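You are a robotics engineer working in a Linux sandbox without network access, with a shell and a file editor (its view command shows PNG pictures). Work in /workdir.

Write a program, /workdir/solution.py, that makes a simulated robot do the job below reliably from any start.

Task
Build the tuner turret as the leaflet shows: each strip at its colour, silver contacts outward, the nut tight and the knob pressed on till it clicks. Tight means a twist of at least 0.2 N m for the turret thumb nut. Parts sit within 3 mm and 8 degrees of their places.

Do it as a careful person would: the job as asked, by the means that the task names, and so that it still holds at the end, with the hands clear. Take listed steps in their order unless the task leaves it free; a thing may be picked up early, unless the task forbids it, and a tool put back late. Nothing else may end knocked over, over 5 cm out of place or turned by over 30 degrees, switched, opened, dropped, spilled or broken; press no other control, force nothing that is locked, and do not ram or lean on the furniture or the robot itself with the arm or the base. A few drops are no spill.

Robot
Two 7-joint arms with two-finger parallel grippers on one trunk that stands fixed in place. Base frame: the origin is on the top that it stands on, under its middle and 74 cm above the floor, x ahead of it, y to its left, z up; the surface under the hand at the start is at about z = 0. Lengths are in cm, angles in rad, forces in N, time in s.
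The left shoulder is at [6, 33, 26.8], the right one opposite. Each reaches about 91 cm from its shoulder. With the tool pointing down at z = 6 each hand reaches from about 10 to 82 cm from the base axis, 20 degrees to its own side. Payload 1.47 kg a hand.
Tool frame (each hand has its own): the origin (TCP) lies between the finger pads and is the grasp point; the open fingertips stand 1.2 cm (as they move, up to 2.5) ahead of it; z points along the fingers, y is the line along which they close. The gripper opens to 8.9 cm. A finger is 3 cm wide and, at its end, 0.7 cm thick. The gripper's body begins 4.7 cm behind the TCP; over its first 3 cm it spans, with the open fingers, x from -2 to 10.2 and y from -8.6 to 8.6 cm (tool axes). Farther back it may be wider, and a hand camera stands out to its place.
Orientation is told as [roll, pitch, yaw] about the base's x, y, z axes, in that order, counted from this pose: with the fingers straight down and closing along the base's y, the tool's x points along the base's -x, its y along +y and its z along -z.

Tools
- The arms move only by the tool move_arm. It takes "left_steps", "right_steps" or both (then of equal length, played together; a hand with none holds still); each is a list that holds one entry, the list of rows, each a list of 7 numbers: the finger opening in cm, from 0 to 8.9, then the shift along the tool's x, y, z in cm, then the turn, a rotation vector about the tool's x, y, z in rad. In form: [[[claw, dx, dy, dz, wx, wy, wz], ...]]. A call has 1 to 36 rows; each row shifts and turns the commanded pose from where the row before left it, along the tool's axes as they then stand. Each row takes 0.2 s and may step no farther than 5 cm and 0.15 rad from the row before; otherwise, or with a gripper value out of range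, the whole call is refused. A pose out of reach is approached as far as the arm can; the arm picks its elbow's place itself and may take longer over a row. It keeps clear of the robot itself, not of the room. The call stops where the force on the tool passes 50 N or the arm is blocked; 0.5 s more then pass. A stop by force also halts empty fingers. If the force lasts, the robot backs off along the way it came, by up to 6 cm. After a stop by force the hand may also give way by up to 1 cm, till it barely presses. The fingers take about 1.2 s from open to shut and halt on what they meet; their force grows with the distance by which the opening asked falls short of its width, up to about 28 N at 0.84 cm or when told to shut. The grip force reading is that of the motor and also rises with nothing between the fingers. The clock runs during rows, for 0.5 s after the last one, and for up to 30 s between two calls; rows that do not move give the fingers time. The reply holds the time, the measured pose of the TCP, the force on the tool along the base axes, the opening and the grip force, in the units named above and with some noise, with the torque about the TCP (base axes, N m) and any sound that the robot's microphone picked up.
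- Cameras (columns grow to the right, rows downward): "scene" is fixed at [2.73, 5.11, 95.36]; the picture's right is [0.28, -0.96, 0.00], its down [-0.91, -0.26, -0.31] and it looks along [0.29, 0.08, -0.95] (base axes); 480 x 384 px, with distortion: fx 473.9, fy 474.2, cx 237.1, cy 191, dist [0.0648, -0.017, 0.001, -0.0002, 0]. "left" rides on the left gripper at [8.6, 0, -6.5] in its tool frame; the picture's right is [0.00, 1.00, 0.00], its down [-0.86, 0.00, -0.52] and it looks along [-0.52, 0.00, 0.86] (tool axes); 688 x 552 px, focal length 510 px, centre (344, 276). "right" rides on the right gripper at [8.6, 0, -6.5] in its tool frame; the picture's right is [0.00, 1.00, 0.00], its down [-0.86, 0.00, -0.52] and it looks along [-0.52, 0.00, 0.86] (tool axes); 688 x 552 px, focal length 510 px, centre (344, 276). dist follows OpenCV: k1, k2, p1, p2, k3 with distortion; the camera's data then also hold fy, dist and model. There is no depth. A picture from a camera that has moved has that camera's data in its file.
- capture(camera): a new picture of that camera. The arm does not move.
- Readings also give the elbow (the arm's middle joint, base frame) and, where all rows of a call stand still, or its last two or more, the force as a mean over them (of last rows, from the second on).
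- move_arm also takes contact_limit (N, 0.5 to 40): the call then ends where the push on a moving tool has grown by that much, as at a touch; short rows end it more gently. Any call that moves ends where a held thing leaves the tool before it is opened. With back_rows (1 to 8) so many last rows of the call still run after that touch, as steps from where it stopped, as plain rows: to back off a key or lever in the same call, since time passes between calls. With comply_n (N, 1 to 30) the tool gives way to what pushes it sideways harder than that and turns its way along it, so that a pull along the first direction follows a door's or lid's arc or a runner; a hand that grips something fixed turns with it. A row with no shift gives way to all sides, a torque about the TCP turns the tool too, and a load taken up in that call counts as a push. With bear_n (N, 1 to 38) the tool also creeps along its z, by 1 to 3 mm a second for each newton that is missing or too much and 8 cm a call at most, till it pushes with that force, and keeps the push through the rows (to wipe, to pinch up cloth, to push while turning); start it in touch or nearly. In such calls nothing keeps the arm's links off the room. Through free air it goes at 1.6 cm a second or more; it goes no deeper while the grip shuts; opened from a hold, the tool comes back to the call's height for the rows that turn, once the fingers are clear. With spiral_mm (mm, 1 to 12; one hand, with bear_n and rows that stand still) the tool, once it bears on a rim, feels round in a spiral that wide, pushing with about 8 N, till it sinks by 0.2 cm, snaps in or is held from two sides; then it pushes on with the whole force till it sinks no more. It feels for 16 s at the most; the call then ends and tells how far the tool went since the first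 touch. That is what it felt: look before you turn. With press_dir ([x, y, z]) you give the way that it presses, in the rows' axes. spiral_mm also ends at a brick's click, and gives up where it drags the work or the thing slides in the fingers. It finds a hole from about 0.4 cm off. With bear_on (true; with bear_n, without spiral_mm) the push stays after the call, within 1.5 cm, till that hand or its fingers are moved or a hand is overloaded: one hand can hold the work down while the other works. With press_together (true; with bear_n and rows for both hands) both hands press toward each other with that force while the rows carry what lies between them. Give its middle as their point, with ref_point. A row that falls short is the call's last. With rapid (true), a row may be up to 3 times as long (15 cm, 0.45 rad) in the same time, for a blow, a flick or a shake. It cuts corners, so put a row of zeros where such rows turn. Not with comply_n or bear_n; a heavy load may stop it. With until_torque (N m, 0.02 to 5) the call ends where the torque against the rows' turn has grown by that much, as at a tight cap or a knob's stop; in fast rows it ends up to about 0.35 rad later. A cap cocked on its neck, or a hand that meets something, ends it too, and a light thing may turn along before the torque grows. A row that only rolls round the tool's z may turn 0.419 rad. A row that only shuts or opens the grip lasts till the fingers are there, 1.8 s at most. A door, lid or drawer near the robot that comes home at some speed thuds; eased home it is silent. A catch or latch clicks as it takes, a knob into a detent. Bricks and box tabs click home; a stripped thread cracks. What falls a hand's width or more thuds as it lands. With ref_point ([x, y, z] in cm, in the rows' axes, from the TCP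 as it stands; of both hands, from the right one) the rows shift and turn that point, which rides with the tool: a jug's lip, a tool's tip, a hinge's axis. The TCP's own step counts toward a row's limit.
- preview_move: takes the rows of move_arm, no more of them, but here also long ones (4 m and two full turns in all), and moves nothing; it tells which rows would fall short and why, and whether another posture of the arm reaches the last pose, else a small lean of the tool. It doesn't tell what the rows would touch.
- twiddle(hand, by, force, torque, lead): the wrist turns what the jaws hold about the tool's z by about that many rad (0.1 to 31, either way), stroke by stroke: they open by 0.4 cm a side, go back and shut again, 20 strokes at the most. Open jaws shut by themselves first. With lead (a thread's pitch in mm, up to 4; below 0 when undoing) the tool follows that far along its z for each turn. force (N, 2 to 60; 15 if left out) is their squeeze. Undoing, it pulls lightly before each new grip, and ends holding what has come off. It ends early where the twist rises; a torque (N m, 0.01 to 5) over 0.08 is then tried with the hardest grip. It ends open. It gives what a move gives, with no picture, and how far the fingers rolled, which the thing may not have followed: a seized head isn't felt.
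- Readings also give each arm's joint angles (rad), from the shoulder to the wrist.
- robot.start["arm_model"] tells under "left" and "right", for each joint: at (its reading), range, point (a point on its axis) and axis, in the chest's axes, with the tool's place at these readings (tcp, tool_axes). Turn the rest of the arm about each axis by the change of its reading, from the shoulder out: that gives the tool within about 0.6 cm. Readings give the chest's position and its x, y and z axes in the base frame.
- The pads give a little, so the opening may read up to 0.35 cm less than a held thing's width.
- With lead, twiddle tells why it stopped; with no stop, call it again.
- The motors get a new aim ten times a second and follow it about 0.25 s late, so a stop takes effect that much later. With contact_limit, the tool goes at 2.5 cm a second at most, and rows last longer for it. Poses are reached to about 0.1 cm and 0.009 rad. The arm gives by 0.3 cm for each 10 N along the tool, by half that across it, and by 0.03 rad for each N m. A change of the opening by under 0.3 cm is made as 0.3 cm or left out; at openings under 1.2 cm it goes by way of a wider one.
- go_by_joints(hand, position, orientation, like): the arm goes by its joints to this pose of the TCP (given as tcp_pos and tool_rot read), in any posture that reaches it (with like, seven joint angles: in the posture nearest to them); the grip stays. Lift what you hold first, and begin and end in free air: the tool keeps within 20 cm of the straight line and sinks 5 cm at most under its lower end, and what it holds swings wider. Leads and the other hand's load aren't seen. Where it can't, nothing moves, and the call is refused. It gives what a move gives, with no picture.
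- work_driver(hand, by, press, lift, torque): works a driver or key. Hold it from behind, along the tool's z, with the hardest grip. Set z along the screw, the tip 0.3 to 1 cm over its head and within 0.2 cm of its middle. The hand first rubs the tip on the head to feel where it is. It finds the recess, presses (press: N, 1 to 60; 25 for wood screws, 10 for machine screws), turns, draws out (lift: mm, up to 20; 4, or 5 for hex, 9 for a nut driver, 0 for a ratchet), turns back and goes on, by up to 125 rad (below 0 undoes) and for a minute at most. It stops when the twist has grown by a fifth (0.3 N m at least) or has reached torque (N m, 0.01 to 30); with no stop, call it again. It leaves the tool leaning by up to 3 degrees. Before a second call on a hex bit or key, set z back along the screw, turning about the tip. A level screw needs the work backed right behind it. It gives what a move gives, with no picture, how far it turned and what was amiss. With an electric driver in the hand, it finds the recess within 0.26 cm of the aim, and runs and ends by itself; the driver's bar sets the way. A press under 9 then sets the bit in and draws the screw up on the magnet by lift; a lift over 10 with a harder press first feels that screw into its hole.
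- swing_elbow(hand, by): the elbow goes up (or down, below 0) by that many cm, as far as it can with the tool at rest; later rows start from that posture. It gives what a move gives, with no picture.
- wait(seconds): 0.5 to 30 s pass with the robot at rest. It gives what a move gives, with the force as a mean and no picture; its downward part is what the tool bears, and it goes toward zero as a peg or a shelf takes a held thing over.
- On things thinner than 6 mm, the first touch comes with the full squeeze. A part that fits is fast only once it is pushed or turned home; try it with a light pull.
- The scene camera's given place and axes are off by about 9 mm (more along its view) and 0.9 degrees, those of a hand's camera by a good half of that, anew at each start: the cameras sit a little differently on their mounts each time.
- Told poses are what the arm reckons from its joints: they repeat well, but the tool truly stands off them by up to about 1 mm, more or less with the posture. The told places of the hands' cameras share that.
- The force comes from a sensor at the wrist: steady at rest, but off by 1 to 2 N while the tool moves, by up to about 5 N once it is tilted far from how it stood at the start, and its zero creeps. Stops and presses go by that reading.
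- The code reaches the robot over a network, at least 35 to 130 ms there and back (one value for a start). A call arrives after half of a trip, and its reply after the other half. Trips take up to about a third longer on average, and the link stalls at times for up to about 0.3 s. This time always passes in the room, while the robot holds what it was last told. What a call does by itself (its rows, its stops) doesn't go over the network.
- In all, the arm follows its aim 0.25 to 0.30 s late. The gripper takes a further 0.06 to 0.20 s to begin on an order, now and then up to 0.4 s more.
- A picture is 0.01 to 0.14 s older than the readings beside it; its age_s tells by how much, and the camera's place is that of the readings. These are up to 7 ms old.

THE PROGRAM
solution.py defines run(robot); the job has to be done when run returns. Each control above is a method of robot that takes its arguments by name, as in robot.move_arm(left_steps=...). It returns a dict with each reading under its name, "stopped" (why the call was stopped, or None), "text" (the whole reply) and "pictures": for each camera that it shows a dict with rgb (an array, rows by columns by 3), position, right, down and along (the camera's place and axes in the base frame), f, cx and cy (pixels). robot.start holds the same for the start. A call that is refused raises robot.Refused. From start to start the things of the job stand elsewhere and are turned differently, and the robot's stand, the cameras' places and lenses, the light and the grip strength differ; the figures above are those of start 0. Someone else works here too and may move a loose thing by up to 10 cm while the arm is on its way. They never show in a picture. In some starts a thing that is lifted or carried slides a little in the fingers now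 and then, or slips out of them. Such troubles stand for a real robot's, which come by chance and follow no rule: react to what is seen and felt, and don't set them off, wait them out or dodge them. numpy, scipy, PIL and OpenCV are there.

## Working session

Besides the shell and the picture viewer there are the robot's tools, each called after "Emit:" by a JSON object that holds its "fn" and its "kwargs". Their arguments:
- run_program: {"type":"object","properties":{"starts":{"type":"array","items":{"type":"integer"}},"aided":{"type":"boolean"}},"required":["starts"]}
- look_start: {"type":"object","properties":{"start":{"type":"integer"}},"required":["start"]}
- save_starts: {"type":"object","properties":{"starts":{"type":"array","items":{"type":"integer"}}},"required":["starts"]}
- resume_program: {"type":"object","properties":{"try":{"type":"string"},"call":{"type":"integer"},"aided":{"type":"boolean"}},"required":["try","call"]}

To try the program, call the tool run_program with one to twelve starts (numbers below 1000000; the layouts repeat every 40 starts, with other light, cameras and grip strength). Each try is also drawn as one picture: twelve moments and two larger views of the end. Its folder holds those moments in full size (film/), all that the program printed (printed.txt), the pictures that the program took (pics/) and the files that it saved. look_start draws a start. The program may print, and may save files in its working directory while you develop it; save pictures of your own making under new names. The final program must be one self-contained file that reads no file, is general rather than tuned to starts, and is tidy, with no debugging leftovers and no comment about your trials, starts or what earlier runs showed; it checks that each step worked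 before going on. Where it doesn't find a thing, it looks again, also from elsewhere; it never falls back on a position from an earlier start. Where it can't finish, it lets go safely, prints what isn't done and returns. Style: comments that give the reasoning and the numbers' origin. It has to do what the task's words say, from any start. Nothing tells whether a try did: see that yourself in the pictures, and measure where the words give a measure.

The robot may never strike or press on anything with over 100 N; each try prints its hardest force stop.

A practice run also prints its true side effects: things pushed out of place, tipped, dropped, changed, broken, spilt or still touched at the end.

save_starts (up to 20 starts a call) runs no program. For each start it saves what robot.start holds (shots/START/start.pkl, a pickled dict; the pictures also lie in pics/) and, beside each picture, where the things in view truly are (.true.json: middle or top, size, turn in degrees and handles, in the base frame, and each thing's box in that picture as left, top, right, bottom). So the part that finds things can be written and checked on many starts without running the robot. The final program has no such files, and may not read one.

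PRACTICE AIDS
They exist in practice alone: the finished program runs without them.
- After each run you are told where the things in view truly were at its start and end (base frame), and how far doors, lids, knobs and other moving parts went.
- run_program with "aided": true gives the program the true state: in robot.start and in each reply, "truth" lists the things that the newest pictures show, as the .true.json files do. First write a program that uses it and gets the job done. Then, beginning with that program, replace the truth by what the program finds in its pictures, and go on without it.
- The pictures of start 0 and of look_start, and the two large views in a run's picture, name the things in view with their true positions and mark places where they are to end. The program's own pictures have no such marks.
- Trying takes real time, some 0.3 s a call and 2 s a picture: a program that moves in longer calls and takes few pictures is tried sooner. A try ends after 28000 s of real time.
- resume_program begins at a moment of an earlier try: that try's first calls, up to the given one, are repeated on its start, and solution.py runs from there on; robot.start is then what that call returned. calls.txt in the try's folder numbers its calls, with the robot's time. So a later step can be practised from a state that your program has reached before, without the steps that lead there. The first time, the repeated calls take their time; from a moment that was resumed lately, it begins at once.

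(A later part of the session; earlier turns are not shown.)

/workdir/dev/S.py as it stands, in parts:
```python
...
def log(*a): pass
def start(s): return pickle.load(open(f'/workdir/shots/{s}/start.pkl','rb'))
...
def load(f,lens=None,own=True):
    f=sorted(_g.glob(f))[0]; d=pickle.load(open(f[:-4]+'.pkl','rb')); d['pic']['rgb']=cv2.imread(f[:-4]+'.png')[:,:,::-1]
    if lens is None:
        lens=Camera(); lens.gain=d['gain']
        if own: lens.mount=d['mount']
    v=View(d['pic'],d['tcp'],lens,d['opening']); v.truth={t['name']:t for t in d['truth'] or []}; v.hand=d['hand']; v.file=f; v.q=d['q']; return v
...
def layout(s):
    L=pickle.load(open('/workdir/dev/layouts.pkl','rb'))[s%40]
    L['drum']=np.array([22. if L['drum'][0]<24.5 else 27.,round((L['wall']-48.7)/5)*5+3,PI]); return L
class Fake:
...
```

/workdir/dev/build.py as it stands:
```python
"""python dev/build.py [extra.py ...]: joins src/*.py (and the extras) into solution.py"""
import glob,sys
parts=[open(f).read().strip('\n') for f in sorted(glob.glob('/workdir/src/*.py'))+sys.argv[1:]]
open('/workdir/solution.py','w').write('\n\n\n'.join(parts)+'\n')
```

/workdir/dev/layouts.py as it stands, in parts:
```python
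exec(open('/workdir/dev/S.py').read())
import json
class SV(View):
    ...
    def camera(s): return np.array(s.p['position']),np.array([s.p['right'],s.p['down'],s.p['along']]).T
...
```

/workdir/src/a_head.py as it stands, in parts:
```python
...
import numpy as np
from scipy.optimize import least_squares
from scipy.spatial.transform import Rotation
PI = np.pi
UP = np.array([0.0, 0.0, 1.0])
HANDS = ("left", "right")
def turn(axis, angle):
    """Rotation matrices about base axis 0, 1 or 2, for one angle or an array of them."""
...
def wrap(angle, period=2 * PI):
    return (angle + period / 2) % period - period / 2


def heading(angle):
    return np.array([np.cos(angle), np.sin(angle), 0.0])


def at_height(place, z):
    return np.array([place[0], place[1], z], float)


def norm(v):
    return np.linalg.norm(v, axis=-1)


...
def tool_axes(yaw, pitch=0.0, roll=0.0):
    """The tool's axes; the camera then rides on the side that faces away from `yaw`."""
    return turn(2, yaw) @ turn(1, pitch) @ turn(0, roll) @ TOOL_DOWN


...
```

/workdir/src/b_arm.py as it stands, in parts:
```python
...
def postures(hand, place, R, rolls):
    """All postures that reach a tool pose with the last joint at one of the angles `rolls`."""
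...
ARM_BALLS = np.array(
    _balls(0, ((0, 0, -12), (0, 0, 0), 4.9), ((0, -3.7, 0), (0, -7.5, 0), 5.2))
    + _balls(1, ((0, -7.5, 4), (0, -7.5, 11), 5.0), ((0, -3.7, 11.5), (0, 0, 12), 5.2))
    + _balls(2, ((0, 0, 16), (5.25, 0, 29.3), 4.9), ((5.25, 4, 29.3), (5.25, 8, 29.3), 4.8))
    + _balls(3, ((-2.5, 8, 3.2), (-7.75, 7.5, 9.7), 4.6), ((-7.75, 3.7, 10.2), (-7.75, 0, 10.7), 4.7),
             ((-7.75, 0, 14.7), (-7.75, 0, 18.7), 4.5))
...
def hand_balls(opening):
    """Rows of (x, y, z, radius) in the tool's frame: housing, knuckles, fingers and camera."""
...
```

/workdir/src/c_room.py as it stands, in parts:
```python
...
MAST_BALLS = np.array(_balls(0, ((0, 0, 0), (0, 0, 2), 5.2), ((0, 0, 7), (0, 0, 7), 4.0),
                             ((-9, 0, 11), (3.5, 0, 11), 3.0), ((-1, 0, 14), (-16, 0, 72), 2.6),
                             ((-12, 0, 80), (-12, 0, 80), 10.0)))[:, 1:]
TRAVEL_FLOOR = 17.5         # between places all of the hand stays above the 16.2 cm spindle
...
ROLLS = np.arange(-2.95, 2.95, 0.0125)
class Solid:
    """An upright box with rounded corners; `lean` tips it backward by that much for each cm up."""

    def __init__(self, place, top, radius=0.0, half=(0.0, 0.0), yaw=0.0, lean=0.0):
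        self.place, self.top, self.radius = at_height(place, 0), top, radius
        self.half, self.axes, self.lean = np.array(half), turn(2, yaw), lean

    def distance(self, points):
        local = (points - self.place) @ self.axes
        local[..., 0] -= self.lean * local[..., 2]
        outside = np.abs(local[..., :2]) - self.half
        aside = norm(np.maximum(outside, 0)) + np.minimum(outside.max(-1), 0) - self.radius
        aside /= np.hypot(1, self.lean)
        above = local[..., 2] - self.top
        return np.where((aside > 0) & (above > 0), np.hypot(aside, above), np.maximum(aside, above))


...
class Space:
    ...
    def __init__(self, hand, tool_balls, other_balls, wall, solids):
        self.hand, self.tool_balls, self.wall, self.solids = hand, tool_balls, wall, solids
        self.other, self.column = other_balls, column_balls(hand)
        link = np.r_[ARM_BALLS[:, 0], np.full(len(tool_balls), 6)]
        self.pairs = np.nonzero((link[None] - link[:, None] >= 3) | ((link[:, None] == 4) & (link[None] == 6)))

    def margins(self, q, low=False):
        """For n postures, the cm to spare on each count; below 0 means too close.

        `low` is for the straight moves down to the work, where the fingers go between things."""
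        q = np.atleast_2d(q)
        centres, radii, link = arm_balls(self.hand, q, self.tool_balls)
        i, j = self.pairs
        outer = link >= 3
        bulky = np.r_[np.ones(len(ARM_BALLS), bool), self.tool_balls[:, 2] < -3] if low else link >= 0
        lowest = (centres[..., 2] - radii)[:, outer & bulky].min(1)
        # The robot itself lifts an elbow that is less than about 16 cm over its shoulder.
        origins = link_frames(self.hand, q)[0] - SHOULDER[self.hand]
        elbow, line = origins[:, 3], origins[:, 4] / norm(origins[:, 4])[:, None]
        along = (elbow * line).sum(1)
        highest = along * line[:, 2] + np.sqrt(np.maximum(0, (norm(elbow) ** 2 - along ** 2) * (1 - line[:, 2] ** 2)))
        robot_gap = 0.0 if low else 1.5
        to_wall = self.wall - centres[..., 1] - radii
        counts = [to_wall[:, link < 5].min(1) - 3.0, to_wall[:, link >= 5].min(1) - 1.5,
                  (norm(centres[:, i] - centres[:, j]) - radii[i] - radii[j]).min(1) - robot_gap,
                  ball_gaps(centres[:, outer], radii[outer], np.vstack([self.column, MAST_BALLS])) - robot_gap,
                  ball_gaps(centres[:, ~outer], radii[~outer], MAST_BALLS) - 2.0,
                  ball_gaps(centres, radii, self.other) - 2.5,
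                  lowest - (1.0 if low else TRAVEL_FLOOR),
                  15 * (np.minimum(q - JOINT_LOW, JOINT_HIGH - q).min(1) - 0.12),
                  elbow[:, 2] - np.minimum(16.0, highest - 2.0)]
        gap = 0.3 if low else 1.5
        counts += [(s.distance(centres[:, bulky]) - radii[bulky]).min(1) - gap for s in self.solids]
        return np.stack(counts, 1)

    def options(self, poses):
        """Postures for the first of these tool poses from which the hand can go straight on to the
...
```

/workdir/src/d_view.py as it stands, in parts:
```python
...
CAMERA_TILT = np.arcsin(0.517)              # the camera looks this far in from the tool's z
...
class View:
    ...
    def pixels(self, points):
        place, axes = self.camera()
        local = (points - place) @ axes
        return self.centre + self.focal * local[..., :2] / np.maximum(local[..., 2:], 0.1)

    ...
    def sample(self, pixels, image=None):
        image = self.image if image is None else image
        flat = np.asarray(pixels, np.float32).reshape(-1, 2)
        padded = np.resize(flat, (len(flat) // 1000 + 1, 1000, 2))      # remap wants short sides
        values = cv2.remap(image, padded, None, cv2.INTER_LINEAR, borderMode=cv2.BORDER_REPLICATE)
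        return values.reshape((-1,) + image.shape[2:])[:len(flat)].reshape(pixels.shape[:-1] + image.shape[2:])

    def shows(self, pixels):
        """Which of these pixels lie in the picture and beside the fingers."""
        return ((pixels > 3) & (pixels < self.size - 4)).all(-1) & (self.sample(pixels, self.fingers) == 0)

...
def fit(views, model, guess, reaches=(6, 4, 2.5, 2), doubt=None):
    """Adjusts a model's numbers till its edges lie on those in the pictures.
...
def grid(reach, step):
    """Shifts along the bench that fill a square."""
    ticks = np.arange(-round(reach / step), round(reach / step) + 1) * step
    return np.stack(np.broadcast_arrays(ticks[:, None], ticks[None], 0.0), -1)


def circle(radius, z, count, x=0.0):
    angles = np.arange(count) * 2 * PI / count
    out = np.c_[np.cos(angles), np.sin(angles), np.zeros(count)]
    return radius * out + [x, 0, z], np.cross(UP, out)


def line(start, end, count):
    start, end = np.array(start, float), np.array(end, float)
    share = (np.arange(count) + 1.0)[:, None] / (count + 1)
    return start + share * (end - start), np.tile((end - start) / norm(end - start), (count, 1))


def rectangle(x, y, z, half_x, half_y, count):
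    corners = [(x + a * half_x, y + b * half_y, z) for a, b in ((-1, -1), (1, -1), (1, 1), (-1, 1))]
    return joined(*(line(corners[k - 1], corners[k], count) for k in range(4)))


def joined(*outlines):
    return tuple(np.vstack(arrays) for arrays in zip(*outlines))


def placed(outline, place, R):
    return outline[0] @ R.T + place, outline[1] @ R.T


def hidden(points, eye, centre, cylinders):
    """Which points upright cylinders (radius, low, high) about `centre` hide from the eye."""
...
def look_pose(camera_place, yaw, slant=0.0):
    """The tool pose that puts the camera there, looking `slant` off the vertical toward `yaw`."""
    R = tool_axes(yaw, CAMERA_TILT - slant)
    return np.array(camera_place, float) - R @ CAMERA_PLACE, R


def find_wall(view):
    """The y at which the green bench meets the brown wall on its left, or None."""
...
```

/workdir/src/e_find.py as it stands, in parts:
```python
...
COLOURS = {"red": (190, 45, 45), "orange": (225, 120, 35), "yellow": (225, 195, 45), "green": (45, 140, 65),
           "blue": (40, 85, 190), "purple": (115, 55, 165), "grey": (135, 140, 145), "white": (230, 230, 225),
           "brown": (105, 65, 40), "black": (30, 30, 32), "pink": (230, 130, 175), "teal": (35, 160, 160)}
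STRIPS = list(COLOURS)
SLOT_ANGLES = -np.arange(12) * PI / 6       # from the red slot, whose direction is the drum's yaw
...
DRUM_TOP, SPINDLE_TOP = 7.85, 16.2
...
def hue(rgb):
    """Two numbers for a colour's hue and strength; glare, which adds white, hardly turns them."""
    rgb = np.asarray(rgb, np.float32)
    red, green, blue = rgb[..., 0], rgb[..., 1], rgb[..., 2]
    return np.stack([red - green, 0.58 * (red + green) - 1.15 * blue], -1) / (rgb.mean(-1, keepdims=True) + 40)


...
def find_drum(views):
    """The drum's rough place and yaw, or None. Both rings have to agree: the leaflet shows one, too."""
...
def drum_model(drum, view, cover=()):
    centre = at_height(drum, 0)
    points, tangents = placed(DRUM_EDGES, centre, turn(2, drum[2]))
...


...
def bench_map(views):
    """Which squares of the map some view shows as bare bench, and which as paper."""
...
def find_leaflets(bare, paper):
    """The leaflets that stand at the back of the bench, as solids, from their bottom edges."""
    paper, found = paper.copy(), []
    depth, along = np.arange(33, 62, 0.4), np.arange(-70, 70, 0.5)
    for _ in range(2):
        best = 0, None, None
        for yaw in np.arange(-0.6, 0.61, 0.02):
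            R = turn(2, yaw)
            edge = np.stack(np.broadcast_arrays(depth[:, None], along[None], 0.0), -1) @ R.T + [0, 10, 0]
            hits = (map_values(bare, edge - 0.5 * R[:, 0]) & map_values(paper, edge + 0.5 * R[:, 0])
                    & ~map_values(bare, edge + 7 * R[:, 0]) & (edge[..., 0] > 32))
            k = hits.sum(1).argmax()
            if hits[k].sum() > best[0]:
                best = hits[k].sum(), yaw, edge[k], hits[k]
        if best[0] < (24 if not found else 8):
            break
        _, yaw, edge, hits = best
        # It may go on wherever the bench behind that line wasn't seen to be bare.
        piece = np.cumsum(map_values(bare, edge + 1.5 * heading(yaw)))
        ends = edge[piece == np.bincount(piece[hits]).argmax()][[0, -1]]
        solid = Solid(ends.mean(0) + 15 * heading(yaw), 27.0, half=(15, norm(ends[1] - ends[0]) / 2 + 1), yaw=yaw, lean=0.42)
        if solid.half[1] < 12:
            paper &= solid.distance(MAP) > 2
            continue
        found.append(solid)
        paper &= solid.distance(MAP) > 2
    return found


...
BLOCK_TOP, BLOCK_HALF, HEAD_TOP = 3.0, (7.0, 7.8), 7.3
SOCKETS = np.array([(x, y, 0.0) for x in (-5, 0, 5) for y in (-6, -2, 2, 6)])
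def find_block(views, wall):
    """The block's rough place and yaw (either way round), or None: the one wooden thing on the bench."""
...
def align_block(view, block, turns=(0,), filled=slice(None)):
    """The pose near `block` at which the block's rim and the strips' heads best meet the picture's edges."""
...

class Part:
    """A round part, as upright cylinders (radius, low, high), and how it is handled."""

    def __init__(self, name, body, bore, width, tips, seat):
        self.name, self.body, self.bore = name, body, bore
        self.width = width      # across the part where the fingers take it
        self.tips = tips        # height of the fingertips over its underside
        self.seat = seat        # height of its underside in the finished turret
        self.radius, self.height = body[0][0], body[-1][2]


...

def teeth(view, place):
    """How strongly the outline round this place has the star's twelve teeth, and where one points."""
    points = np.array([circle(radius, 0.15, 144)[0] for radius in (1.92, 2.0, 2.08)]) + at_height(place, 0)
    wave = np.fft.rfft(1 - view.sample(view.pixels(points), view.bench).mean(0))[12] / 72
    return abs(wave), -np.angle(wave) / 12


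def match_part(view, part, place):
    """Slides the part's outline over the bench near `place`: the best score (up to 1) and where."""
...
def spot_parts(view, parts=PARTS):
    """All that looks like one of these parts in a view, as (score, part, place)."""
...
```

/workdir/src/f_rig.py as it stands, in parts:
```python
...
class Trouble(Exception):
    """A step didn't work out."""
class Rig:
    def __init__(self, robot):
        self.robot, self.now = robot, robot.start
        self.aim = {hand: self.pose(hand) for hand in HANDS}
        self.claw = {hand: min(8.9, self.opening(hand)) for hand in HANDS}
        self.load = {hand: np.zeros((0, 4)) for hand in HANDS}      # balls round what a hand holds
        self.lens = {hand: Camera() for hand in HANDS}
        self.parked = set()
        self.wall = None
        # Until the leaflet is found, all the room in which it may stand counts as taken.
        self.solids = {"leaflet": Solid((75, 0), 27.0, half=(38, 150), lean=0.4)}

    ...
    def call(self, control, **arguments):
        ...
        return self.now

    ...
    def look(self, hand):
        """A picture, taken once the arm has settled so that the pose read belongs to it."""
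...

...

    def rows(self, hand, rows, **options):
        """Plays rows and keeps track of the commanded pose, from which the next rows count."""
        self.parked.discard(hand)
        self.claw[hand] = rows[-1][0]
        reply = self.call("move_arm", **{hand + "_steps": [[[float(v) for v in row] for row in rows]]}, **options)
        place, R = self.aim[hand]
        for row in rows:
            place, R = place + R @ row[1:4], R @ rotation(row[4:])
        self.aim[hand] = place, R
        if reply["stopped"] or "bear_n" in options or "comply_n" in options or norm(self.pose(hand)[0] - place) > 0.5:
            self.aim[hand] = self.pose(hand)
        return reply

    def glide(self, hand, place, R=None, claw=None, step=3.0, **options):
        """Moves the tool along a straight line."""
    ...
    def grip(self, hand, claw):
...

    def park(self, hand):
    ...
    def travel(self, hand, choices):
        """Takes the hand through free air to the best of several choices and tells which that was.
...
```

```bash
cd /workdir && python - <<'E'
import re
p='src/c_room.py'; s=open(p).read()
s=s.replace("""        link = np.r_[ARM_BALLS[:, 0], np.full(len(tool_balls), 6)]
        self.pairs = np.nonzero((link[None] - link[:, None] >= 3) | ((link[:, None] == 4) & (link[None] == 6)))
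""","""        link = np.r_[ARM_BALLS[:, 0], np.full(len(tool_balls), 6)]
        self.pairs = np.nonzero((link[None] - link[:, None] >= 3) | ((link[:, None] == 4) & (link[None] == 6)))
        # The robot refuses to bring its wrist within about 3 cm of its own upper arm.
        self.pair_gaps = np.where(link[self.pairs[0]] < 3, 3.5, 1.0)
""")
s=s.replace("""        robot_gap = 0.0 if low else 1.5
""","")
s=s.replace("""(norm(centres[:, i] - centres[:, j]) - radii[i] - radii[j]).min(1) - robot_gap,""","""(norm(centres[:, i] - centres[:, j]) - radii[i] - radii[j] - self.pair_gaps).min(1),""")
s=s.replace("""np.vstack([self.column, MAST_BALLS])) - robot_gap,""","""np.vstack([self.column, MAST_BALLS])) - 1.0,""")
s=s.replace("""                  lowest - (1.0 if low else TRAVEL_FLOOR),""","""                  10 * (lowest - (1.0 if low else TRAVEL_FLOOR)),""")
s=s.replace("""        gap = 0.3 if low else 1.5
        counts += [(s.distance(centres[:, bulky]) - radii[bulky]).min(1) - gap for s in self.solids]
""","""        counts += [4 * ((s.distance(centres[:, bulky]) - radii[bulky]).min(1) - s.gap) for s in self.solids]
""")
s=s.replace('''    """An upright box with rounded corners; `lean` tips it backward by that much for each cm up."""

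    def __init__(self, place, top, radius=0.0, half=(0.0, 0.0), yaw=0.0, lean=0.0):
        self.place, self.top, self.radius = at_height(place, 0), top, radius
''','''    """An upright box with rounded corners, from which the arms keep `gap` cm away.

    `lean` tips it backward by that much for each cm up."""

    def __init__(self, place, top, radius=0.0, half=(0.0, 0.0), yaw=0.0, lean=0.0, gap=0.3):
        self.place, self.top, self.radius, self.gap = at_height(place, 0), top, radius, gap
''')
s=s.replace('''"""For n postures, the cm to spare on each count; below 0 means too close.
''','''"""For n postures, what there is to spare on each count; below 0 means too close, 3 is ample.
''')
open(p,'w').write(s)
p='src/e_find.py'; s=open(p).read()
s=s.replace("yaw=yaw, lean=0.42)","yaw=yaw,\n                      lean=0.42, gap=1.0)")
i=s.index('class Part:'); j=s.index('def teeth(')
s=s[:i]+'''def head_colours(view, block):
    """The colours of the twelve heads' tops, read round the printed numbers, in even light."""
    R, centre = turn(2, block[2]), at_height(block, 0)
    rim = (SOCKETS[:, None] + rectangle(0, 0, HEAD_TOP, 0.45, 0.45, 7)[0]) @ R.T + centre
    wood = (SOCKETS[:, None] + rectangle(0, 0, BLOCK_TOP, 1.6, 1.5, 7)[0]) @ R.T + centre
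    light = np.median(view.sample(view.pixels(wood))[..., 1], 1)
    return np.median(view.sample(view.pixels(rim)), 1) * 100 / np.sqrt(light * np.median(light))[:, None]


def copper(view, block):
    """How much redder than their heads the strips' shafts are on the side that this view shows."""
    R, centre = turn(2, block[2]), at_height(block, 0)
    side = np.sign((view.camera()[0] - centre) @ R[:, 0])
    shafts, heads = ((SOCKETS[:, None] + line((side * x, 0, low), (side * x, 0, high), 12)[0]) @ R.T + centre
                     for x, low, high in ((0.2, 3.2, 4.4), (0.6, 6.3, 7.1)))
    red = [hue(view.sample(view.pixels(points)).mean(1)).sum(-1) for points in (shafts, heads)]
    return side, np.maximum(red[0] - red[1], 0).mean()


def read_block(views, block):
    """From a view of each side: the block's yaw toward the contacts, and the socket of each colour."""
    # The back of a strip shows its copper coil.
    if sum(side * redness for side, redness in (copper(view, block) for view in views)) > 0:
        block = block + [0, 0, PI]
    wanted, costs = np.array(list(COLOURS.values()), float), 0
    for view in views:
        seen = head_colours(view, block)
        lightness = np.log(wanted.mean(1) + 30)[:, None] - np.log(seen.mean(1) + 30)
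        costs = costs + norm(hue(wanted)[:, None] - hue(seen)) ** 2 + 0.5 * (lightness - lightness.mean()) ** 2
    log("block", block, [np.round(copper(view, block), 2) for view in views], linear_sum_assignment(costs)[1])
    return block, linear_sum_assignment(costs)[1]


class Thing:
    """Something to be fitted. Its place is the middle of its underside."""

    def __init__(self, name, height, width, tips, seat):
        self.name, self.height = name, height
        self.width = width      # across it where the fingers take it
        self.tips = tips        # height of the fingertips over its underside
        self.seat = seat        # height of its underside in the finished turret
        self.place, self.yaw = None, 0.0


class Strip(Thing):
    def __init__(self, slot):
        super().__init__(STRIPS[slot] + " strip", 6.8, 1.2, 5.75, 2.8)
        self.slot = slot


class Part(Thing):
    """A round part: upright cylinders (radius, low, high), and the circles (radius, z) seen from above."""

    def __init__(self, name, body, bore, circles, width, tips, seat):
        super().__init__(name, body[-1][2], width, tips, seat)
        self.body, self.bore, self.circles = body, bore, circles
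        self.radius = max(radius for radius, _, _ in body)


PLATE = Part("retaining plate", [(3.0, 0, 0.2), (1.1, 0.2, 1.4)], 0.43, [(3.0, 0.2), (1.1, 1.4), (0.48, 1.4)], 2.15, 0.45, 9.7)
STAR = Part("detent star", [(2.0, 0, 0.25), (1.0, 0.25, 1.2)], 0.43, [(1.0, 1.2), (0.47, 1.2)], 1.85, 0.45, 11.0)
COLLAR = Part("nylon collar", [(0.8, 0, 1.0)], 0.43, [(0.8, 1.0), (0.44, 1.0)], 1.55, 0.25, 12.2)
NUT = Part("thumb nut", [(1.28, 0.3, 1.3)], 0.4, [(1.27, 1.3), (0.44, 1.3)], 2.6, 0.5, 13.2)
KNOB = Part("knob", [(1.9, 0, 0.2), (1.42, 0.2, 2.0)], 0.0, [(1.9, 0.1), (1.12, 2.0)], 2.9, 0.7, 14.8)
PARTS = [PLATE, STAR, COLLAR, NUT, KNOB]


'''+s[j:]
s+='''

def part_model(part, place, R, view):
    """The part's circles with its underside at `place` and its axes at R."""
    points, tangents = joined(*(circle(radius, z, 40) for radius, z in part.circles))
    free = ~hidden(points + 0.12 * UP, (view.camera()[0] - place) @ R, np.zeros(3), part.body)
    return (*placed((points, tangents), place, R), free)


def find_part(view, part, near):
    """A close look at a part on the bench: its place, or None if it isn't within 0.7 cm of `near`."""
    score, place = match_part(view, part, near)
    place, support = fit([view], lambda xy, v: part_model(part, at_height(xy, 0), np.eye(3), v), place, (4, 2.5, 2))
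    log("part", part.name, place, round(score, 2), round(support, 2))
    return at_height(place, 0) if score > 0.55 and support > 0.3 else None


def find_head(view, near, yaw):
    """The place and yaw of an upright strip's head within 0.5 cm of `near`, or None."""
    top = rectangle(0, 0, 0, 0.57, 0.57, 8)
    shifts = grid(0.5, 0.05).reshape(-1, 3)
    # The digits' own edges may distract; the sides of the head and of its shaft hold the fit in place.
    scores = sweep(view, *placed(top, near, turn(2, yaw)), shifts)
    pose, support = fit([view], lambda p, v: (*placed(top, at_height(p, near[2]), turn(2, p[2])), True),
                        np.r_[(near + shifts[scores.argmax()])[:2], yaw], (2.5, 2), np.array([1, 1, 0.02]))
    log("head", pose - np.r_[near[:2], yaw], round(scores.max(), 2), round(support, 2))
    return pose if scores.max() > 0.25 and support > 0.4 else None
'''
open(p,'w').write(s)
p='src/a_head.py'; s=open(p).read()
s=s.replace("import least_squares","import least_squares, linear_sum_assignment"); open(p,'w').write(s)
p='src/f_rig.py'; s=open(p).read()
s=s.replace("half=(38, 150), lean=0.4)}","half=(38, 150), lean=0.4, gap=1.0)}")
s=s.replace('''    def rows(self, hand''','''    def spare(self, hand, choices, tool_balls=None):
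        """The room to spare, up to 3, that this arm has at best for each of these choices (see `travel`)."""
        space = self.space(hand, tool_balls, planning=True)
        return np.array([min(3.0, space.options(poses)[1].max(initial=-1)) for poses in choices])

    def rows(self, hand''')
open(p,'w').write(s)
E
cat > src/g_task.py <<'E'
# ---------------------------------------------------------------------------------------------
# The job.
# ---------------------------------------------------------------------------------------------

FINGER = 2.5                # the fingertips stand this far ahead of the TCP when nearly shut
CARRY = TRAVEL_FLOOR + 0.5  # height of a carried thing's underside
SLOT_RADIUS = 3.3           # from the spindle to the middle of a seated strip's head
YAWS = np.arange(12) * PI / 6


def grasp_pose(thing, place, yaw, pitch):
    """The tool pose that holds the thing at this place. A leaning finger dips a corner by 1.5 sin(pitch)."""
    R = tool_axes(yaw, pitch)
    return place + (thing.tips + 1.5 * abs(np.sin(pitch))) * UP - FINGER * R[:, 2], R


def descent(thing, place, yaw, pitch):
    """The poses from carrying height straight down to a place."""
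    return [grasp_pose(thing, at_height(place, z), yaw, pitch) for z in np.linspace(CARRY, place[2], 3)]


class Hold:
    """How a thing sits in a hand: its underside and its axes in the tool's frame."""

    def __init__(self, thing, hand, tool):
        self.thing, self.hand = thing, hand
        self.offset, self.axes = (thing.place - tool[0]) @ tool[1], tool[1].T @ turn(2, thing.yaw)

    def tool_pose(self, place, yaw):
        R = turn(2, yaw) @ self.axes.T
        return place - R @ self.offset, R

    def underside(self, tool):
        return tool[0] + tool[1] @ self.offset

    def balls(self):
        return np.array([[*(self.offset + self.axes[:, 2] * z), 0.8] for z in np.arange(0.8, self.thing.height + 0.8, 2)])


class Job:
    def __init__(self, robot):
        self.rig = Rig(robot)
        self.strips = [Strip(slot) for slot in range(12)]
        self.drum = self.block = None       # x, y and yaw
        self.hands = []                     # those whose cameras are calibrated, the last one used first
        self.views = []
        self.fitted = []

    # ----- Getting to know the bench -----

    def survey(self):
        """Pictures of the whole bench from straight above."""
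        rig, self.views = self.rig, []
        for hand, y in (("right", -12), ("right", 14), ("left", min(rig.wall - 20, 48))):
            rig.travel(hand, [[look_pose((26, y, 48), yaw)] for yaw in (0.5, -0.5, 0, PI / 2, -PI / 2)])
            self.views.append(rig.look(hand))

    def prepare(self):
        rig = self.rig
        rig.wall = find_wall(rig.view("left", rig.robot.start["pictures"]["left"]))
        tag("survey")
        self.survey()
        self.drum = find_drum(self.views)
        rig.solids = {f"leaflet {k}": solid for k, solid in enumerate(find_leaflets(*bench_map(self.views)))}
        # The picture tube of another job stands, 20 cm tall, some 60 cm to the right of the drum.
        rig.solids["tube"] = Solid(self.drum[:2] + [-1, -72], 24.0, half=(3, 18), gap=1.0)
        tag("cal")
        for hand in HANDS:
            self.calibrate(hand)
        rig.solids.update(spindle=Solid(self.drum, SPINDLE_TOP, radius=0.3, gap=0.0), drum=Solid(self.drum, 9.7, radius=4.5),
                          base=Solid(self.drum, 1.4, half=(6.8, 6.8), yaw=self.drum[2]))
        self.block = find_block(self.views, rig.wall)
        tag("block")
        self.read_block()
        for part in PARTS:
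            _, _, place = max((found for view in self.views for found in spot_parts(view, [part])), key=lambda f: f[0])
            part.place = at_height(place, 0)

    def calibrate(self, hand):
        """Looks at the drum from all round, with the tool upright as it will be at work."""
        rig = self.rig
        poses = [(at_height(self.drum, 21.5) + 2 * heading(yaw), tool_axes(yaw)) for yaw in YAWS]
        good = np.nonzero(rig.spare(hand, [[pose] for pose in poses], hand_balls(6.0)) > 1)[0]
        if len(good) < 4:
            return
        rig.grip(hand, 6.0)
        views = []
        for k in good[np.round(np.linspace(0, len(good), 4, endpoint=False)).astype(int)]:
            rig.travel(hand, [[poses[k]]])
            views.append(rig.look(hand))
        # A view from straight above tells a shift of the camera from a tilt.
        rig.travel(hand, [[look_pose(at_height(self.drum, 30) + side * heading(yaw + PI / 2), yaw)]
                          for yaw in YAWS[good] for side in (-5, 5)])
        drum, support = calibrate(views + [rig.look(hand)], self.drum)
        if support > 0.5:
            self.drum = drum
            self.hands.insert(0, hand)

    def look_at(self, target, distance, yaws, slant=CAMERA_TILT):
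        """A picture of `target` from one of these sides, with whichever hand gets there best."""
        choices = [[look_pose(target + distance * (np.cos(slant) * UP - np.sin(slant) * heading(yaw)), yaw, slant)]
                   for yaw in yaws]
        hand = max(self.hands, key=lambda h: min(2.0, self.rig.spare(h, choices).max()))
        self.rig.travel(hand, choices)
        return self.rig.look(hand)

    def read_block(self):
        views = [self.look_at(at_height(self.block, 5) + 2 * heading(self.block[2] + side), 30,
                              self.block[2] + side + np.array([0, 0.3, -0.3])) for side in (0, PI)]
        block = np.mean([align_block(view, self.block) for view in views], 0)
        self.block, sockets = read_block(views, block)
        self.rig.solids["block"] = Solid(block, HEAD_TOP, half=BLOCK_HALF, yaw=block[2])
        for strip, socket in zip(self.strips, sockets):
            strip.place = at_height(block, HEAD_TOP - strip.height) + turn(2, self.block[2]) @ SOCKETS[socket]
            strip.yaw = self.block[2]

    # ----- Taking a thing -----

    def seats(self, thing):
        """Where the thing belongs, and the yaws at which it may sit there."""
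        if isinstance(thing, Strip):
            angle = self.drum[2] + SLOT_ANGLES[thing.slot]
            return at_height(self.drum, thing.seat) + SLOT_RADIUS * heading(angle), np.array([angle])
        return at_height(self.drum, thing.seat), self.drum[2] + YAWS

    def ways(self, thing):
        """The hand, pitch and yaws with which the thing can be taken and also fitted, the best first."""
        seat, seat_yaws = self.seats(thing)
        strip = isinstance(thing, Strip)
        # A strip fits between its neighbours only when it is held by its flanks.
        yaws, lean = (thing.yaw + np.array([PI, 0]), 0.17) if strip else (YAWS, 0.3)
        balls, last_resort = hand_balls(thing.width + 1.8), []
        for pitch in (0.0, lean, -lean):
            found = []
            for hand in self.hands:
                spare = self.rig.spare(hand, [descent(thing, thing.place, yaw, pitch) for yaw in yaws], balls)
                there = self.rig.spare(hand, [descent(thing, seat, yaw - thing.yaw + seat_yaws[0], pitch) for yaw in yaws],
                                       hand_balls(thing.width + 1))
                spare = np.minimum(spare, there if strip else there.max())
                if spare.max() >= 0:
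                    found.append((min(spare.max(), 2.0), hand, pitch, yaws[spare >= min(spare.max(), 2.0)]))
            for way in sorted(found, key=lambda w: -w[0]):
                if way[0] >= 1.0:
                    yield way[1:]
                else:
                    last_resort.append(way)
        for way in sorted(last_resort, key=lambda w: -w[0]):
            yield way[1:]

    def go_over(self, thing):
        """Brings an open hand to carrying height over the thing: the hand, its yaw and its pitch."""
        for hand, pitch, yaws in self.ways(thing):
            try:
                self.rig.grip(hand, thing.width + 1.8)
                yaw = yaws[self.rig.travel(hand, [descent(thing, thing.place, yaw, pitch) for yaw in yaws])]
            except Trouble as trouble:
                log(trouble)
                continue
            self.hands.sort(key=lambda h: h != hand)
            return hand, yaw, pitch
        raise Trouble(f"no arm reaches the {thing.name}")

    def locate(self, thing, view):
        if isinstance(thing, Strip):
            pose = find_head(view, thing.place + thing.height * UP, thing.yaw)
            if pose is not None:
                thing.place = at_height(pose, thing.place[2])
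            return pose is not None
        place = find_part(view, thing, thing.place)
        if place is not None:
            thing.place = place
            thing.yaw = teeth(view, place)[1] if thing is STAR else 0.0
        return place is not None

    def take(self, thing):
        rig = self.rig
        hand, yaw, pitch = self.go_over(thing)
        log("take", thing.name, hand, round(yaw - thing.yaw, 2), pitch)
        for rise in (9.5,) if isinstance(thing, Strip) else (CARRY, 6.0):
            rig.glide(hand, *grasp_pose(thing, thing.place + rise * UP, yaw, pitch))
            if not self.locate(thing, rig.look(hand)):
                raise Trouble(f"the {thing.name} isn't where it was")
            compare(thing)
        rig.glide(hand, *grasp_pose(thing, thing.place + 2.5 * UP, yaw, pitch))
        rig.glide(hand, *grasp_pose(thing, thing.place, yaw, pitch), step=0.5, contact_limit=6)
        hold = Hold(thing, hand, rig.aim[hand])
        if abs(rig.grip(hand, 0.0) - thing.width) > 0.3:
            raise Trouble(f"the fingers missed the {thing.name}")
        rig.load[hand] = hold.balls()
        rig.glide(hand, rig.aim[hand][0] + 3 * UP, step=1.0)
        rig.glide(hand, rig.aim[hand][0] + (CARRY - 3 - thing.place[2]) * UP)
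        return hold

    # ----- Fitting it -----

    def carry(self, hold):
        """Brings the thing over its seat and returns the yaw at which it will sit."""
        seat, yaws = self.seats(hold.thing)
        return yaws[self.rig.travel(hold.hand, [[hold.tool_pose(at_height(seat, z), yaw)
                                                 for z in np.linspace(CARRY, seat[2], 3)] for yaw in yaws])]

    def aim(self, hold, yaw, height):
        """Looks at the drum from the very posture of the fitting, which takes out the arm's own error."""
        rig, hand = self.rig, hold.hand
        seat = self.seats(hold.thing)[0]
        rig.glide(hand, *hold.tool_pose(at_height(seat, height), yaw), contact_limit=5)
        view = rig.look(hand)
        drum, support = fit([view], lambda xy, v: drum_model(np.r_[xy, self.drum[2]], v), self.drum[:2], (4, 2.5, 2), np.full(2, 0.1))
        log("drum seen", (drum - self.drum[:2]).round(3), round(support, 2))
        compare(hold.thing, hold, rig.pose(hand))
        return seat + at_height(drum - self.drum[:2], 0)

    def lower(self, hold, seat, yaw, depth):
        """Lowers the thing till its underside is at `depth` or it meets something; returns its height."""
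        self.rig.glide(hold.hand, *hold.tool_pose(at_height(seat, depth), yaw), step=0.3, contact_limit=4)
        return hold.underside(self.rig.pose(hold.hand))[2]

    def feel(self, hold):
        """Feels round for the hole that the thing has just missed; returns the height it sinks to."""
        self.rig.rows(hold.hand, [[0.0] * 7] * 3, bear_n=4, spiral_mm=3, press_dir=(-hold.axes[:, 2]).tolist())
        return hold.underside(self.rig.pose(hold.hand))[2]

    def let_go(self, hold):
        rig, hand = self.rig, hold.hand
        rig.load[hand] = np.zeros((0, 4))
        rig.grip(hand, hold.thing.width + 1.0)
        rig.glide(hand, rig.aim[hand][0] + 2 * UP, step=1.0)
        rig.glide(hand, at_height(rig.aim[hand][0], 21.0))

    def fit_strip(self, strip):
        hold = self.take(strip)
        yaw = self.carry(hold)
        seat = self.aim(hold, yaw, 11.0)
        self.rig.glide(hold.hand, *hold.tool_pose(at_height(seat, 10.5), yaw))
        depth = strip.seat + 1.4
        if self.lower(hold, seat, yaw, depth) > depth + 1.0 and self.feel(hold) > depth + 1.0:
            raise Trouble(f"the {strip.name} doesn't go into its slot")
        self.let_go(hold)
        view = self.rig.look(hold.hand)
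        find_head(view, seat + strip.height * UP, yaw)

    def fit_part(self, part):
        hold = self.take(part)
        yaw = self.carry(hold)
        seat = self.aim(hold, yaw, 17.0)
        self.rig.glide(hold.hand, *hold.tool_pose(at_height(seat, 16.8), yaw))
        rest = {NUT: 14.0, KNOB: 14.95}.get(part, part.seat)
        if self.lower(hold, seat, yaw, rest - 0.3) > rest + 0.3 and self.feel(hold) > rest + 0.3:
            raise Trouble(f"the {part.name} doesn't go on the spindle")
        self.let_go(hold)
        self.rig.look(hold.hand)

    def over_spindle(self, thing, height, claw, sweep):
        """Brings an upright hand over the spindle, with room to go down to `height` and to turn clockwise."""
        rig = self.rig
        choices = [descent(thing, at_height(self.drum, height), yaw, 0.0)
                   + [grasp_pose(thing, at_height(self.drum, height), yaw - a, 0.0) for a in np.arange(0.6, sweep + 0.1, 0.6)]
                   for yaw in YAWS]
        spare, hand = max(((min(2.0, rig.spare(h, choices, hand_balls(claw)).max()), h) for h in self.hands), key=lambda s: s[0])
        if spare < 0.5:
            return None
        rig.grip(hand, claw)
        yaw = YAWS[rig.travel(hand, choices)]
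        view = rig.look(hand)
        drum, _ = fit([view], lambda xy, v: drum_model(np.r_[xy, self.drum[2]], v), self.drum[:2], (4, 2.5, 2), np.full(2, 0.1))
        return hand, yaw, drum

    def tighten(self):
        rig = self.rig
        for sweep in (2.4, 1.2):
            found = self.over_spindle(NUT, NUT.seat, NUT.width + 1.2, sweep)
            if found:
                break
        hand, yaw, centre = found
        height = 14.0
        for _ in range(int(60 / sweep)):
            rig.glide(hand, *grasp_pose(NUT, at_height(centre, height), yaw, 0.0), claw=NUT.width + 1.2, step=1.0)
            reply = rig.call("twiddle", hand=hand, by=sweep, force=15, torque=0.35, lead=1.25)
            rig.aim[hand] = rig.pose(hand)
            log(reply[hand + "_tool_rot"], reply["stopped"])
            height = max(NUT.seat, height - 0.125 * sweep / (2 * PI))
            if reply["stopped"]:
                break
        rig.glide(hand, at_height(rig.aim[hand][0], 21.0), claw=NUT.width + 1.2)

    def press_knob(self):
        rig = self.rig
        hand, yaw, centre = self.over_spindle(KNOB, 16.0, 0.0, 0.0)
        rig.glide(hand, at_height(centre, 16.5 + FINGER), step=0.2, contact_limit=4)
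        for force in (28, 36):
            reply = rig.rows(hand, [[0.0] * 7] * 15, bear_n=force)
            if "snap" in reply["text"]:
                break
        rig.glide(hand, at_height(rig.aim[hand][0], 22.0))
        rig.look(hand)

    def build(self):
        self.prepare()
        for thing in self.strips + PARTS:
            tag(thing.name)
            self.fit_strip(thing) if isinstance(thing, Strip) else self.fit_part(thing)
            if thing is NUT:
                self.tighten()
            if thing is KNOB:
                self.press_knob()
            self.fitted.append(thing)


def run(robot):
    job = Job(robot)
    try:
        job.build()
    except Trouble as trouble:
        print("Not finished:", trouble)
        return
    for hand in HANDS:
        job.rig.park(hand)
E
cat >> dev/hooks.py <<'E'
def tag(name): TAG[0]=name.replace(' strip','').split()[-1]; log('=====',name)
def compare(thing,hold=None,tool=None):
    key=thing.name.replace(' strip',' channel')
    for n,t in TRUTH.items():
        if n.startswith(key) or (key.split()[-1] in n and 'channel' not in key):
            if hold is None: mid=thing.place+UP*t['size'][2]/2; yaw=thing.yaw
            else: A=tool[1]@hold.axes; mid=hold.underside(tool)+A[:,2]*t['size'][2]/2; yaw=np.arctan2(A[1,0],A[0,0])
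            e=np.array(t['centre'])-mid
            log('TRUTH',n,'held' if hold else 'lying','err',e if hold is None else e@tool[1],'tilt',t.get('tilt'),'dyaw',round(np.degrees(wrap(np.radians(t['yaw']-90)-yaw,PI/6)),1))
E
cat >> dev/S.py <<'E'
def tag(*a): pass
def compare(*a): pass
E
python dev/build.py dev/hooks.py; cat > /tmp/t2.py <<'E'
exec(open('/workdir/dev/S.py').read())
for s in map(int,sys.argv[1:]):
    L=layout(s); job=Job(Fake(s)); rig=job.rig; rig.wall=L['wall']; job.drum=L['drum']; T=L['T']
    rig.solids=dict(tube=Solid(job.drum[:2]+[-1,-72],24.0,half=(3,18),gap=1.0),spindle=Solid(job.drum,SPINDLE_TOP,radius=0.3,gap=0.0),drum=Solid(job.drum,9.7,radius=4.5))
    rig.claw={'left':3,'right':3}
    for hand in HANDS:
        poses=[(at_height(job.drum,21.5)+2*heading(yaw),tool_axes(yaw)) for yaw in YAWS]
        if (rig.spare(hand,[[p] for p in poses],hand_balls(6.0))>1).sum()>=4: job.hands.insert(0,hand)
    out=[]; t0=time.time()
    for th in job.strips+PARTS:
        key=th.name.replace(' strip',' channel'); t=[t for n,t in T.items() if n.startswith(key) or (key.split()[-1] in n and 'channel' not in key)]
        if not t: out.append('?'); continue
        t=t[0]; th.place=np.array(t['centre'])-UP*t['size'][2]/2; th.yaw=np.radians(t['yaw']-90)
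        w=next(job.ways(th),None)
        if w is None: out.append('NONE'); continue
        job.hands.sort(key=lambda h:h!=w[0])
        out.append(w[0][0].upper()+('' if w[1]==0 else '+' if w[1]>0 else '-')+(''.join('A' if abs(wrap(y-th.yaw))>1 else 'B' for y in w[2]).lower() if isinstance(th,Strip) else str(len(w[2]))))
    print(s,job.drum[:2],len(job.hands),*out,round(time.time()-t0),flush=True)
E
(python /tmp/t2.py $(seq 0 19) > /tmp/o1 & python /tmp/t2.py $(seq 20 39) > /tmp/o2; wait; cat /tmp/o1 /tmp/o2)
```

```text
0 [27.  8.] 2 Lb Lab Lab Lab L-b Lab Lb Lb Lab Lab Lab L-b L11 L12 L9 L12 ? 14
1 [22.  3.] 2 Rab Lb La Lab Lab Lab La La Lab Lab La Rab R1 R11 ? R11 R10 13
2 [27. 28.] 2 Lb Lb Lab Lab Lb Lab Lab Lab Lab Lab Lab Lab L12 L12 L9 ? L12 10
3 [22.  3.] 2 Rab Lb Lab Lab La Lab Lab Lab Lab Lab Lab La L11 L12 L-1 L12 ? 15
4 [27. 28.] 2 Lb Lb Lab Lab ? Lab Lab Lab Lab Lab Lab ? L12 L12 L10 R+1 R11 12
5 [27.  8.] 2 Lab L-b Lb Lab Lb Lab L-b Lb Lab Lb Lab L-b L12 L12 L10 L4 ? 13
6 [27. 28.] 2 Lb Lb Lab Lab L-a Lab Lab Lab Lab Lab Lab Lab L12 L10 L10 L12 ? 11
7 [27.  8.] 2 La ? Lb Lab La Lb L-b Lb La Lb Lab L-b L12 L12 L11 L-3 L5 21
8 [27.  8.] 2 Rab L-b Lb Lab La Lab L-b La Lab Lb Lab Lb L12 L12 L9 L12 ? 15
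9 [27. 18.] 2 Lab Lab Lab Lab Lab Lab Lab Lab Lab Lab Lab Lab L12 L12 L12 L3 ? 12
10 [22.  3.] 2 Rab Lb Lab Lab R+a Lab Lb Lab Lab Lab Lab Lb L12 L10 R12 R-2 ? 19
11 [27.  8.] 2 Rab Lb Lab Lab Lab Lab Lb Lab Lab Lab Lab Lb L12 L9 L12 L8 ? 13
12 [27.  8.] 2 Rab L-b Lb Lab La Lb Lb Lab Lab Lb Lab Lb L10 L10 R-1 R12 ? 17
13 [27. 28.] 2 Lb Lb Lab Lab L-b Lab Lab Lb Lab Lab Lab Lb L11 L11 ? ? L12 8
14 [27.  8.] 2 La L-b Lb Lab Lb Lab L-b Lb Lab Lb Lab Lb L10 L12 L12 L+1 ? 19
15 [27.  8.] 2 Rab L-b Lb Lab La Lab Lb Lab Lab Lb Lab Lb L12 L12 R+2 R5 ? 18
16 [22.  3.] 2 Rab Lb Lab Lab La Lab La La Lab Lab Lab La L-1 R12 R9 R6 ? 19
17 [22.  3.] 2 Rab Lb Lab Lab La Lab Lb Lab Lab Lb Lab Lb L11 L10 R8 R8 ? 13
18 [27.  8.] 2 Rab Lb Lab Lab La Lab Lb Lab Lab Lab Lab La L11 L9 L12 L12 ? 16
19 [27.  8.] 2 Lb ? Lb Lab Lb Lab ? Lb Lab Lb Lab ? L12 L12 ? ? L9 16
20 [22.  3.] 2 Rab Lb Lb Lab R+a Lab Lb Rab Rab Lb Lab Lb L12 L9 L-2 L5 ? 19
21 [22.  3.] 2 Rab Lb Lab Lab Rb Rab Lb Rab Rab Lb Lab La L12 L11 L7 R1 ? 13
22 [22.  3.] 2 Rab Lb La Lab Rab Lab Lb La Lab Lb Lab La L10 L12 L11 R-1 ? 17
23 [27.  8.] 2 Rab L-b Lb Lab La Lab L-b La Lab Lb Lab Lb L12 L12 L11 L-1 ? 18
24 [22.  8.] 2 Rab Lab Lab Lab Lb Lab Lab Lab Lab Lab Lab Lb L12 R1 R10 R9 ? 13
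25 [27. 13.] 2 La L-b Lb Lab La Lb L-b La Lab Lb Lab Lb L10 R1 R12 R6 ? 12
26 [27.  8.] 2 Rab L-b Lb Lab La Lab Lb Lab Lab Lb Lab Lb L12 L12 L11 L4 ? 14
27 [22.  8.] 2 Lb L-b Lb Lab L-b Lab ? Lb Lab Lb Lab NONE L10 L12 L12 R4 R8 18
28 [27.  8.] 2 Rab Lab Lab Lab Lab Lab Lab Lab Lab Lab Lab Lab L11 R12 R6 L1 ? 14
29 [22. 13.] 2 Lb Lb Lb Lab Lb Lab Lb Lb Lab Lab Lab Lb L12 L11 L10 L+3 ? 14
30 [27.  8.] 2 Rab Lab Lab Lab Lb Lab Lab Lab Lab Lab Lab Lb L10 L12 L12 L10 ? 13
31 [27.  8.] 2 La ? Lb Lab La Lb NONE Lb La L-b Lb Lb L12 L11 L10 L-1 L12 22
32 [27.  8.] 2 Rab Lb La Lab Lab Lab La La Lab Lb Lab La L11 R-1 ? R8 R-1 23
33 [22. 33.] 1 L-b L-b L+a Lab Lab La La La Lab Lab L+a L-b L9 L11 ? L4 L12 8
34 [27.  8.] 2 Rab Lb Lab Lab Lb Lab Lb Lab Lab Lab Lab Lb L12 L11 L12 L1 ? 15
35 [27. 28.] 2 Lb Lb Lab Lab NONE Lab Lab Lab Lb Lab Lab La L12 L10 ? L11 L10 10
36 [27.  8.] 2 Rab Lb Lb Lab Lb Lab Lb Lb Lab Lb Lab Lb L11 L12 L12 L6 ? 13
37 [22. 33.] 1 L-b L-b L+a Lab NONE La La La Lab Lab L+a L-b L9 L11 ? L+1 L12 8
38 [22. 23.] 2 Lb Lb Lb Lab Lb Lab Lb Lb Lab Lab Lab Lb L12 L11 L10 ? ? 7
39 [22.  8.] 2 La L-b Lb Lab La Lab L-b Lb Lab Lb Lab Lb L10 ? ? ? L9 15
```

```bash
cd /workdir && cat >> dev/S.py <<'E'
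GRID={c:(x,y) for x,row in zip((-5,0,5),(('purple','pink','green','brown'),('black','yellow','white','red'),('orange','grey','teal','blue'))) for y,c in zip((-6,-2,2,6),row)}
def offline(s):
    L=layout(s); job=Job(Fake(s)); rig=job.rig; rig.wall=L['wall']; job.drum=L['drum']; T=L['T']
    rig.solids=dict(tube=Solid(job.drum[:2]+[-1,-72],24.0,half=(3,18),gap=1.0),spindle=Solid(job.drum,SPINDLE_TOP,radius=0.3,gap=0.0),drum=Solid(job.drum,9.7,radius=4.5))
    rig.claw={'left':3,'right':3}
    for hand in HANDS:
        poses=[(at_height(job.drum,21.5)+2*heading(yaw),tool_axes(yaw)) for yaw in YAWS]
        if (rig.spare(hand,[[p] for p in poses],hand_balls(6.0))>1).sum()>=4: job.hands.insert(0,hand)
    t=T['yellow channel strip']; yaw=np.radians(t['yaw']-90); c=np.array(t['centre'])-turn(2,yaw)@[*GRID['yellow'],3.4]; job.block=np.r_[c[:2],yaw]
    rig.solids['block']=Solid(c,HEAD_TOP,half=BLOCK_HALF,yaw=yaw)
    for th in job.strips:
        th.place=c+turn(2,yaw)@[*GRID[STRIPS[th.slot]],0]; th.yaw=yaw
        t=T.get(STRIPS[th.slot]+' channel strip'); assert t is None or norm(th.place[:2]-t['centre'][:2])<0.4,(th.name,th.place,t)
    for th in PARTS:
        t=[t for n,t in T.items() if th.name.split()[-1] in n]; th.place=at_height(t[0]['centre'],0) if t else None
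    return job
E
cat > /tmp/t3.py <<'E'
exec(open('/workdir/dev/S.py').read())
NAMES='armwall handwall self column mast other floor limit elbow tube spindle drum block'.split()
def why(sp,poses):
    out=[]
    for p in poses[::2]:
        q=postures(sp.hand,*p,ROLLS)
        if not len(q): out.append('unreach'); continue
        m=sp.margins(q,low=p[0][2]<17.5); k=m.min(1).argmax(); out.append(f'{NAMES[m[k].argmin()]}{m[k].min():.1f}')
    return out,round(sp.options(poses)[1].max(initial=-9),1)
for s,name in((27,'teal'),(27,'grey'),(31,'grey'),(35,'blue'),(37,'blue')):
    job=offline(s); th=job.strips[STRIPS.index(name)]; seat,sy=job.seats(th); print(s,name,th.place)
    for hand in ['left']:
        sp=job.rig.space(hand,hand_balls(3),True)
        for o,yaw in zip('AB',(th.yaw+PI,th.yaw)):
            for pitch in(0,0.17,-0.17,0.3,-0.3):
                if (o=='A')==(pitch<0) and pitch: continue
                print('  ',hand,o,pitch,why(sp,descent(th,th.place,yaw,pitch)),why(sp,descent(th,seat,yaw-th.yaw+sy[0],pitch)))
E
python /tmp/t3.py
```

```text
27 teal [16.77 28.06  0.5 ]
   left A 0 (['self-3.7', 'self-7.6'], np.float64(-9.0)) (['self4.5', 'column4.4'], np.float64(3.6))
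   left A 0.17 (['self-1.5', 'self-6.0'], np.float64(-9.0)) (['self4.6', 'self4.9'], np.float64(4.0))
   left A 0.3 (['self0.2', 'self-4.5'], np.float64(-4.6)) (['self4.7', 'self5.0'], np.float64(4.4))
   left B 0 (['limit1.7', 'self-2.5'], np.float64(-2.5)) (['self4.5', 'self4.9'], np.float64(3.6))
   left B -0.17 (['self1.2', 'self-0.2'], np.float64(-0.2)) (['self4.6', 'limit4.8'], np.float64(4.0))
   left B -0.3 (['self1.4', 'self1.6'], np.float64(0.6)) (['self4.7', 'limit4.8'], np.float64(4.3))
27 grey [18.26 31.77  0.5 ]
   left A 0 (['self-2.9', 'self-6.1'], np.float64(-9.0)) (['self5.0', 'limit4.6'], np.float64(4.6))
   left A 0.17 (['self-0.8', 'self-4.9'], np.float64(-4.9)) (['self4.9', 'self4.5'], np.float64(3.9))
   left A 0.3 (['self0.7', 'self-3.7'], np.float64(-3.7)) (['self4.7', 'self4.6'], np.float64(3.6))
   left B 0 (['self1.7', 'self-1.8'], np.float64(-1.8)) (['limit4.8', 'self5.4'], np.float64(4.6))
   left B -0.17 (['elbow2.0', 'self0.3'], np.float64(0.3)) (['limit4.8', 'self5.3'], np.float64(4.5))
   left B -0.3 (['armwall2.2', 'self2.1'], np.float64(0.6)) (['self5.1', 'self5.2'], np.float64(5.0))
31 grey [17.13 29.78  0.5 ]
   left A 0 (['self-2.1', 'self-4.9'], np.float64(-9.0)) (['elbow5.2', 'limit5.0'], np.float64(4.9))
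   left A 0.17 (['self-0.5', 'self-4.3'], np.float64(-4.3)) (['self5.0', 'limit4.5'], np.float64(4.4))
   left A 0.3 (['self-0.0', 'self-3.5'], np.float64(-3.5)) (['self4.9', 'self4.5'], np.float64(4.2))
   left B 0 (['self0.2', 'self-2.1'], np.float64(-2.1)) (['limit4.8', 'self5.4'], np.float64(4.8))
   left B -0.17 (['self1.1', 'self-0.3'], np.float64(-0.3)) (['limit4.8', 'self5.4'], np.float64(4.4))
   left B -0.3 (['self1.3', 'self1.3'], np.float64(0.0)) (['self5.2', 'self5.3'], np.float64(5.2))
35 blue [13.03 42.55  0.5 ]
   left A 0 (['self-0.7', 'self-1.4'], np.float64(-1.4)) (['self4.6', 'self4.6'], np.float64(3.4))
   left A 0.17 (['self0.2', 'self-1.5'], np.float64(-1.5)) (['self4.5', 'limit4.8'], np.float64(3.6))
   left A 0.3 (['self0.9', 'self-1.3'], np.float64(-1.4)) (['elbow4.2', 'limit4.8'], np.float64(3.9))
   left B 0 (['self-0.7', 'self-1.4'], np.float64(-1.4)) (['self4.6', 'self5.3'], np.float64(3.4))
   left B -0.17 (['self0.2', 'self-0.4'], np.float64(-0.4)) (['self4.5', 'self5.1'], np.float64(3.6))
   left B -0.3 (['self0.9', 'self0.4'], np.float64(0.3)) (['elbow4.2', 'self4.9'], np.float64(4.0))
37 blue [11.01 44.55  0.5 ]
   left A 0 (['self-0.5', 'self-1.1'], np.float64(-1.1)) (['limit2.8', 'self4.4'], np.float64(2.7))
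   left A 0.17 (['self0.3', 'self-0.3'], np.float64(-0.3)) (['limit3.3', 'self3.0'], np.float64(3.0))
   left A 0.3 (['self0.9', 'self0.2'], np.float64(0.2)) (['self3.5', 'self1.9'], np.float64(1.9))
   left B 0 (['self-0.5', 'self-1.1'], np.float64(-1.1)) (['limit2.8', 'self3.4'], np.float64(2.8))
   left B -0.17 (['self0.3', 'self-0.3'], np.float64(-0.3)) (['limit3.3', 'self3.0'], np.float64(3.0))
   left B -0.3 (['self0.9', 'self0.4'], np.float64(0.3)) (['self3.5', 'self1.9'], np.float64(1.9))
```

```bash
cd /workdir && python - <<'E'
p='src/g_task.py'; s=open(p).read()
s=s.replace("yaws, lean = (thing.yaw + np.array([PI, 0]), 0.17) if strip else (YAWS, 0.3)","yaws = thing.yaw + np.array([PI, 0]) if strip else YAWS")
s=s.replace("for pitch in (0.0, lean, -lean):","for pitch in (0.0, -0.17, 0.17, -0.3, 0.3):")
open(p,'w').write(s)
E
python dev/build.py dev/hooks.py
```

```text
(no output)
```

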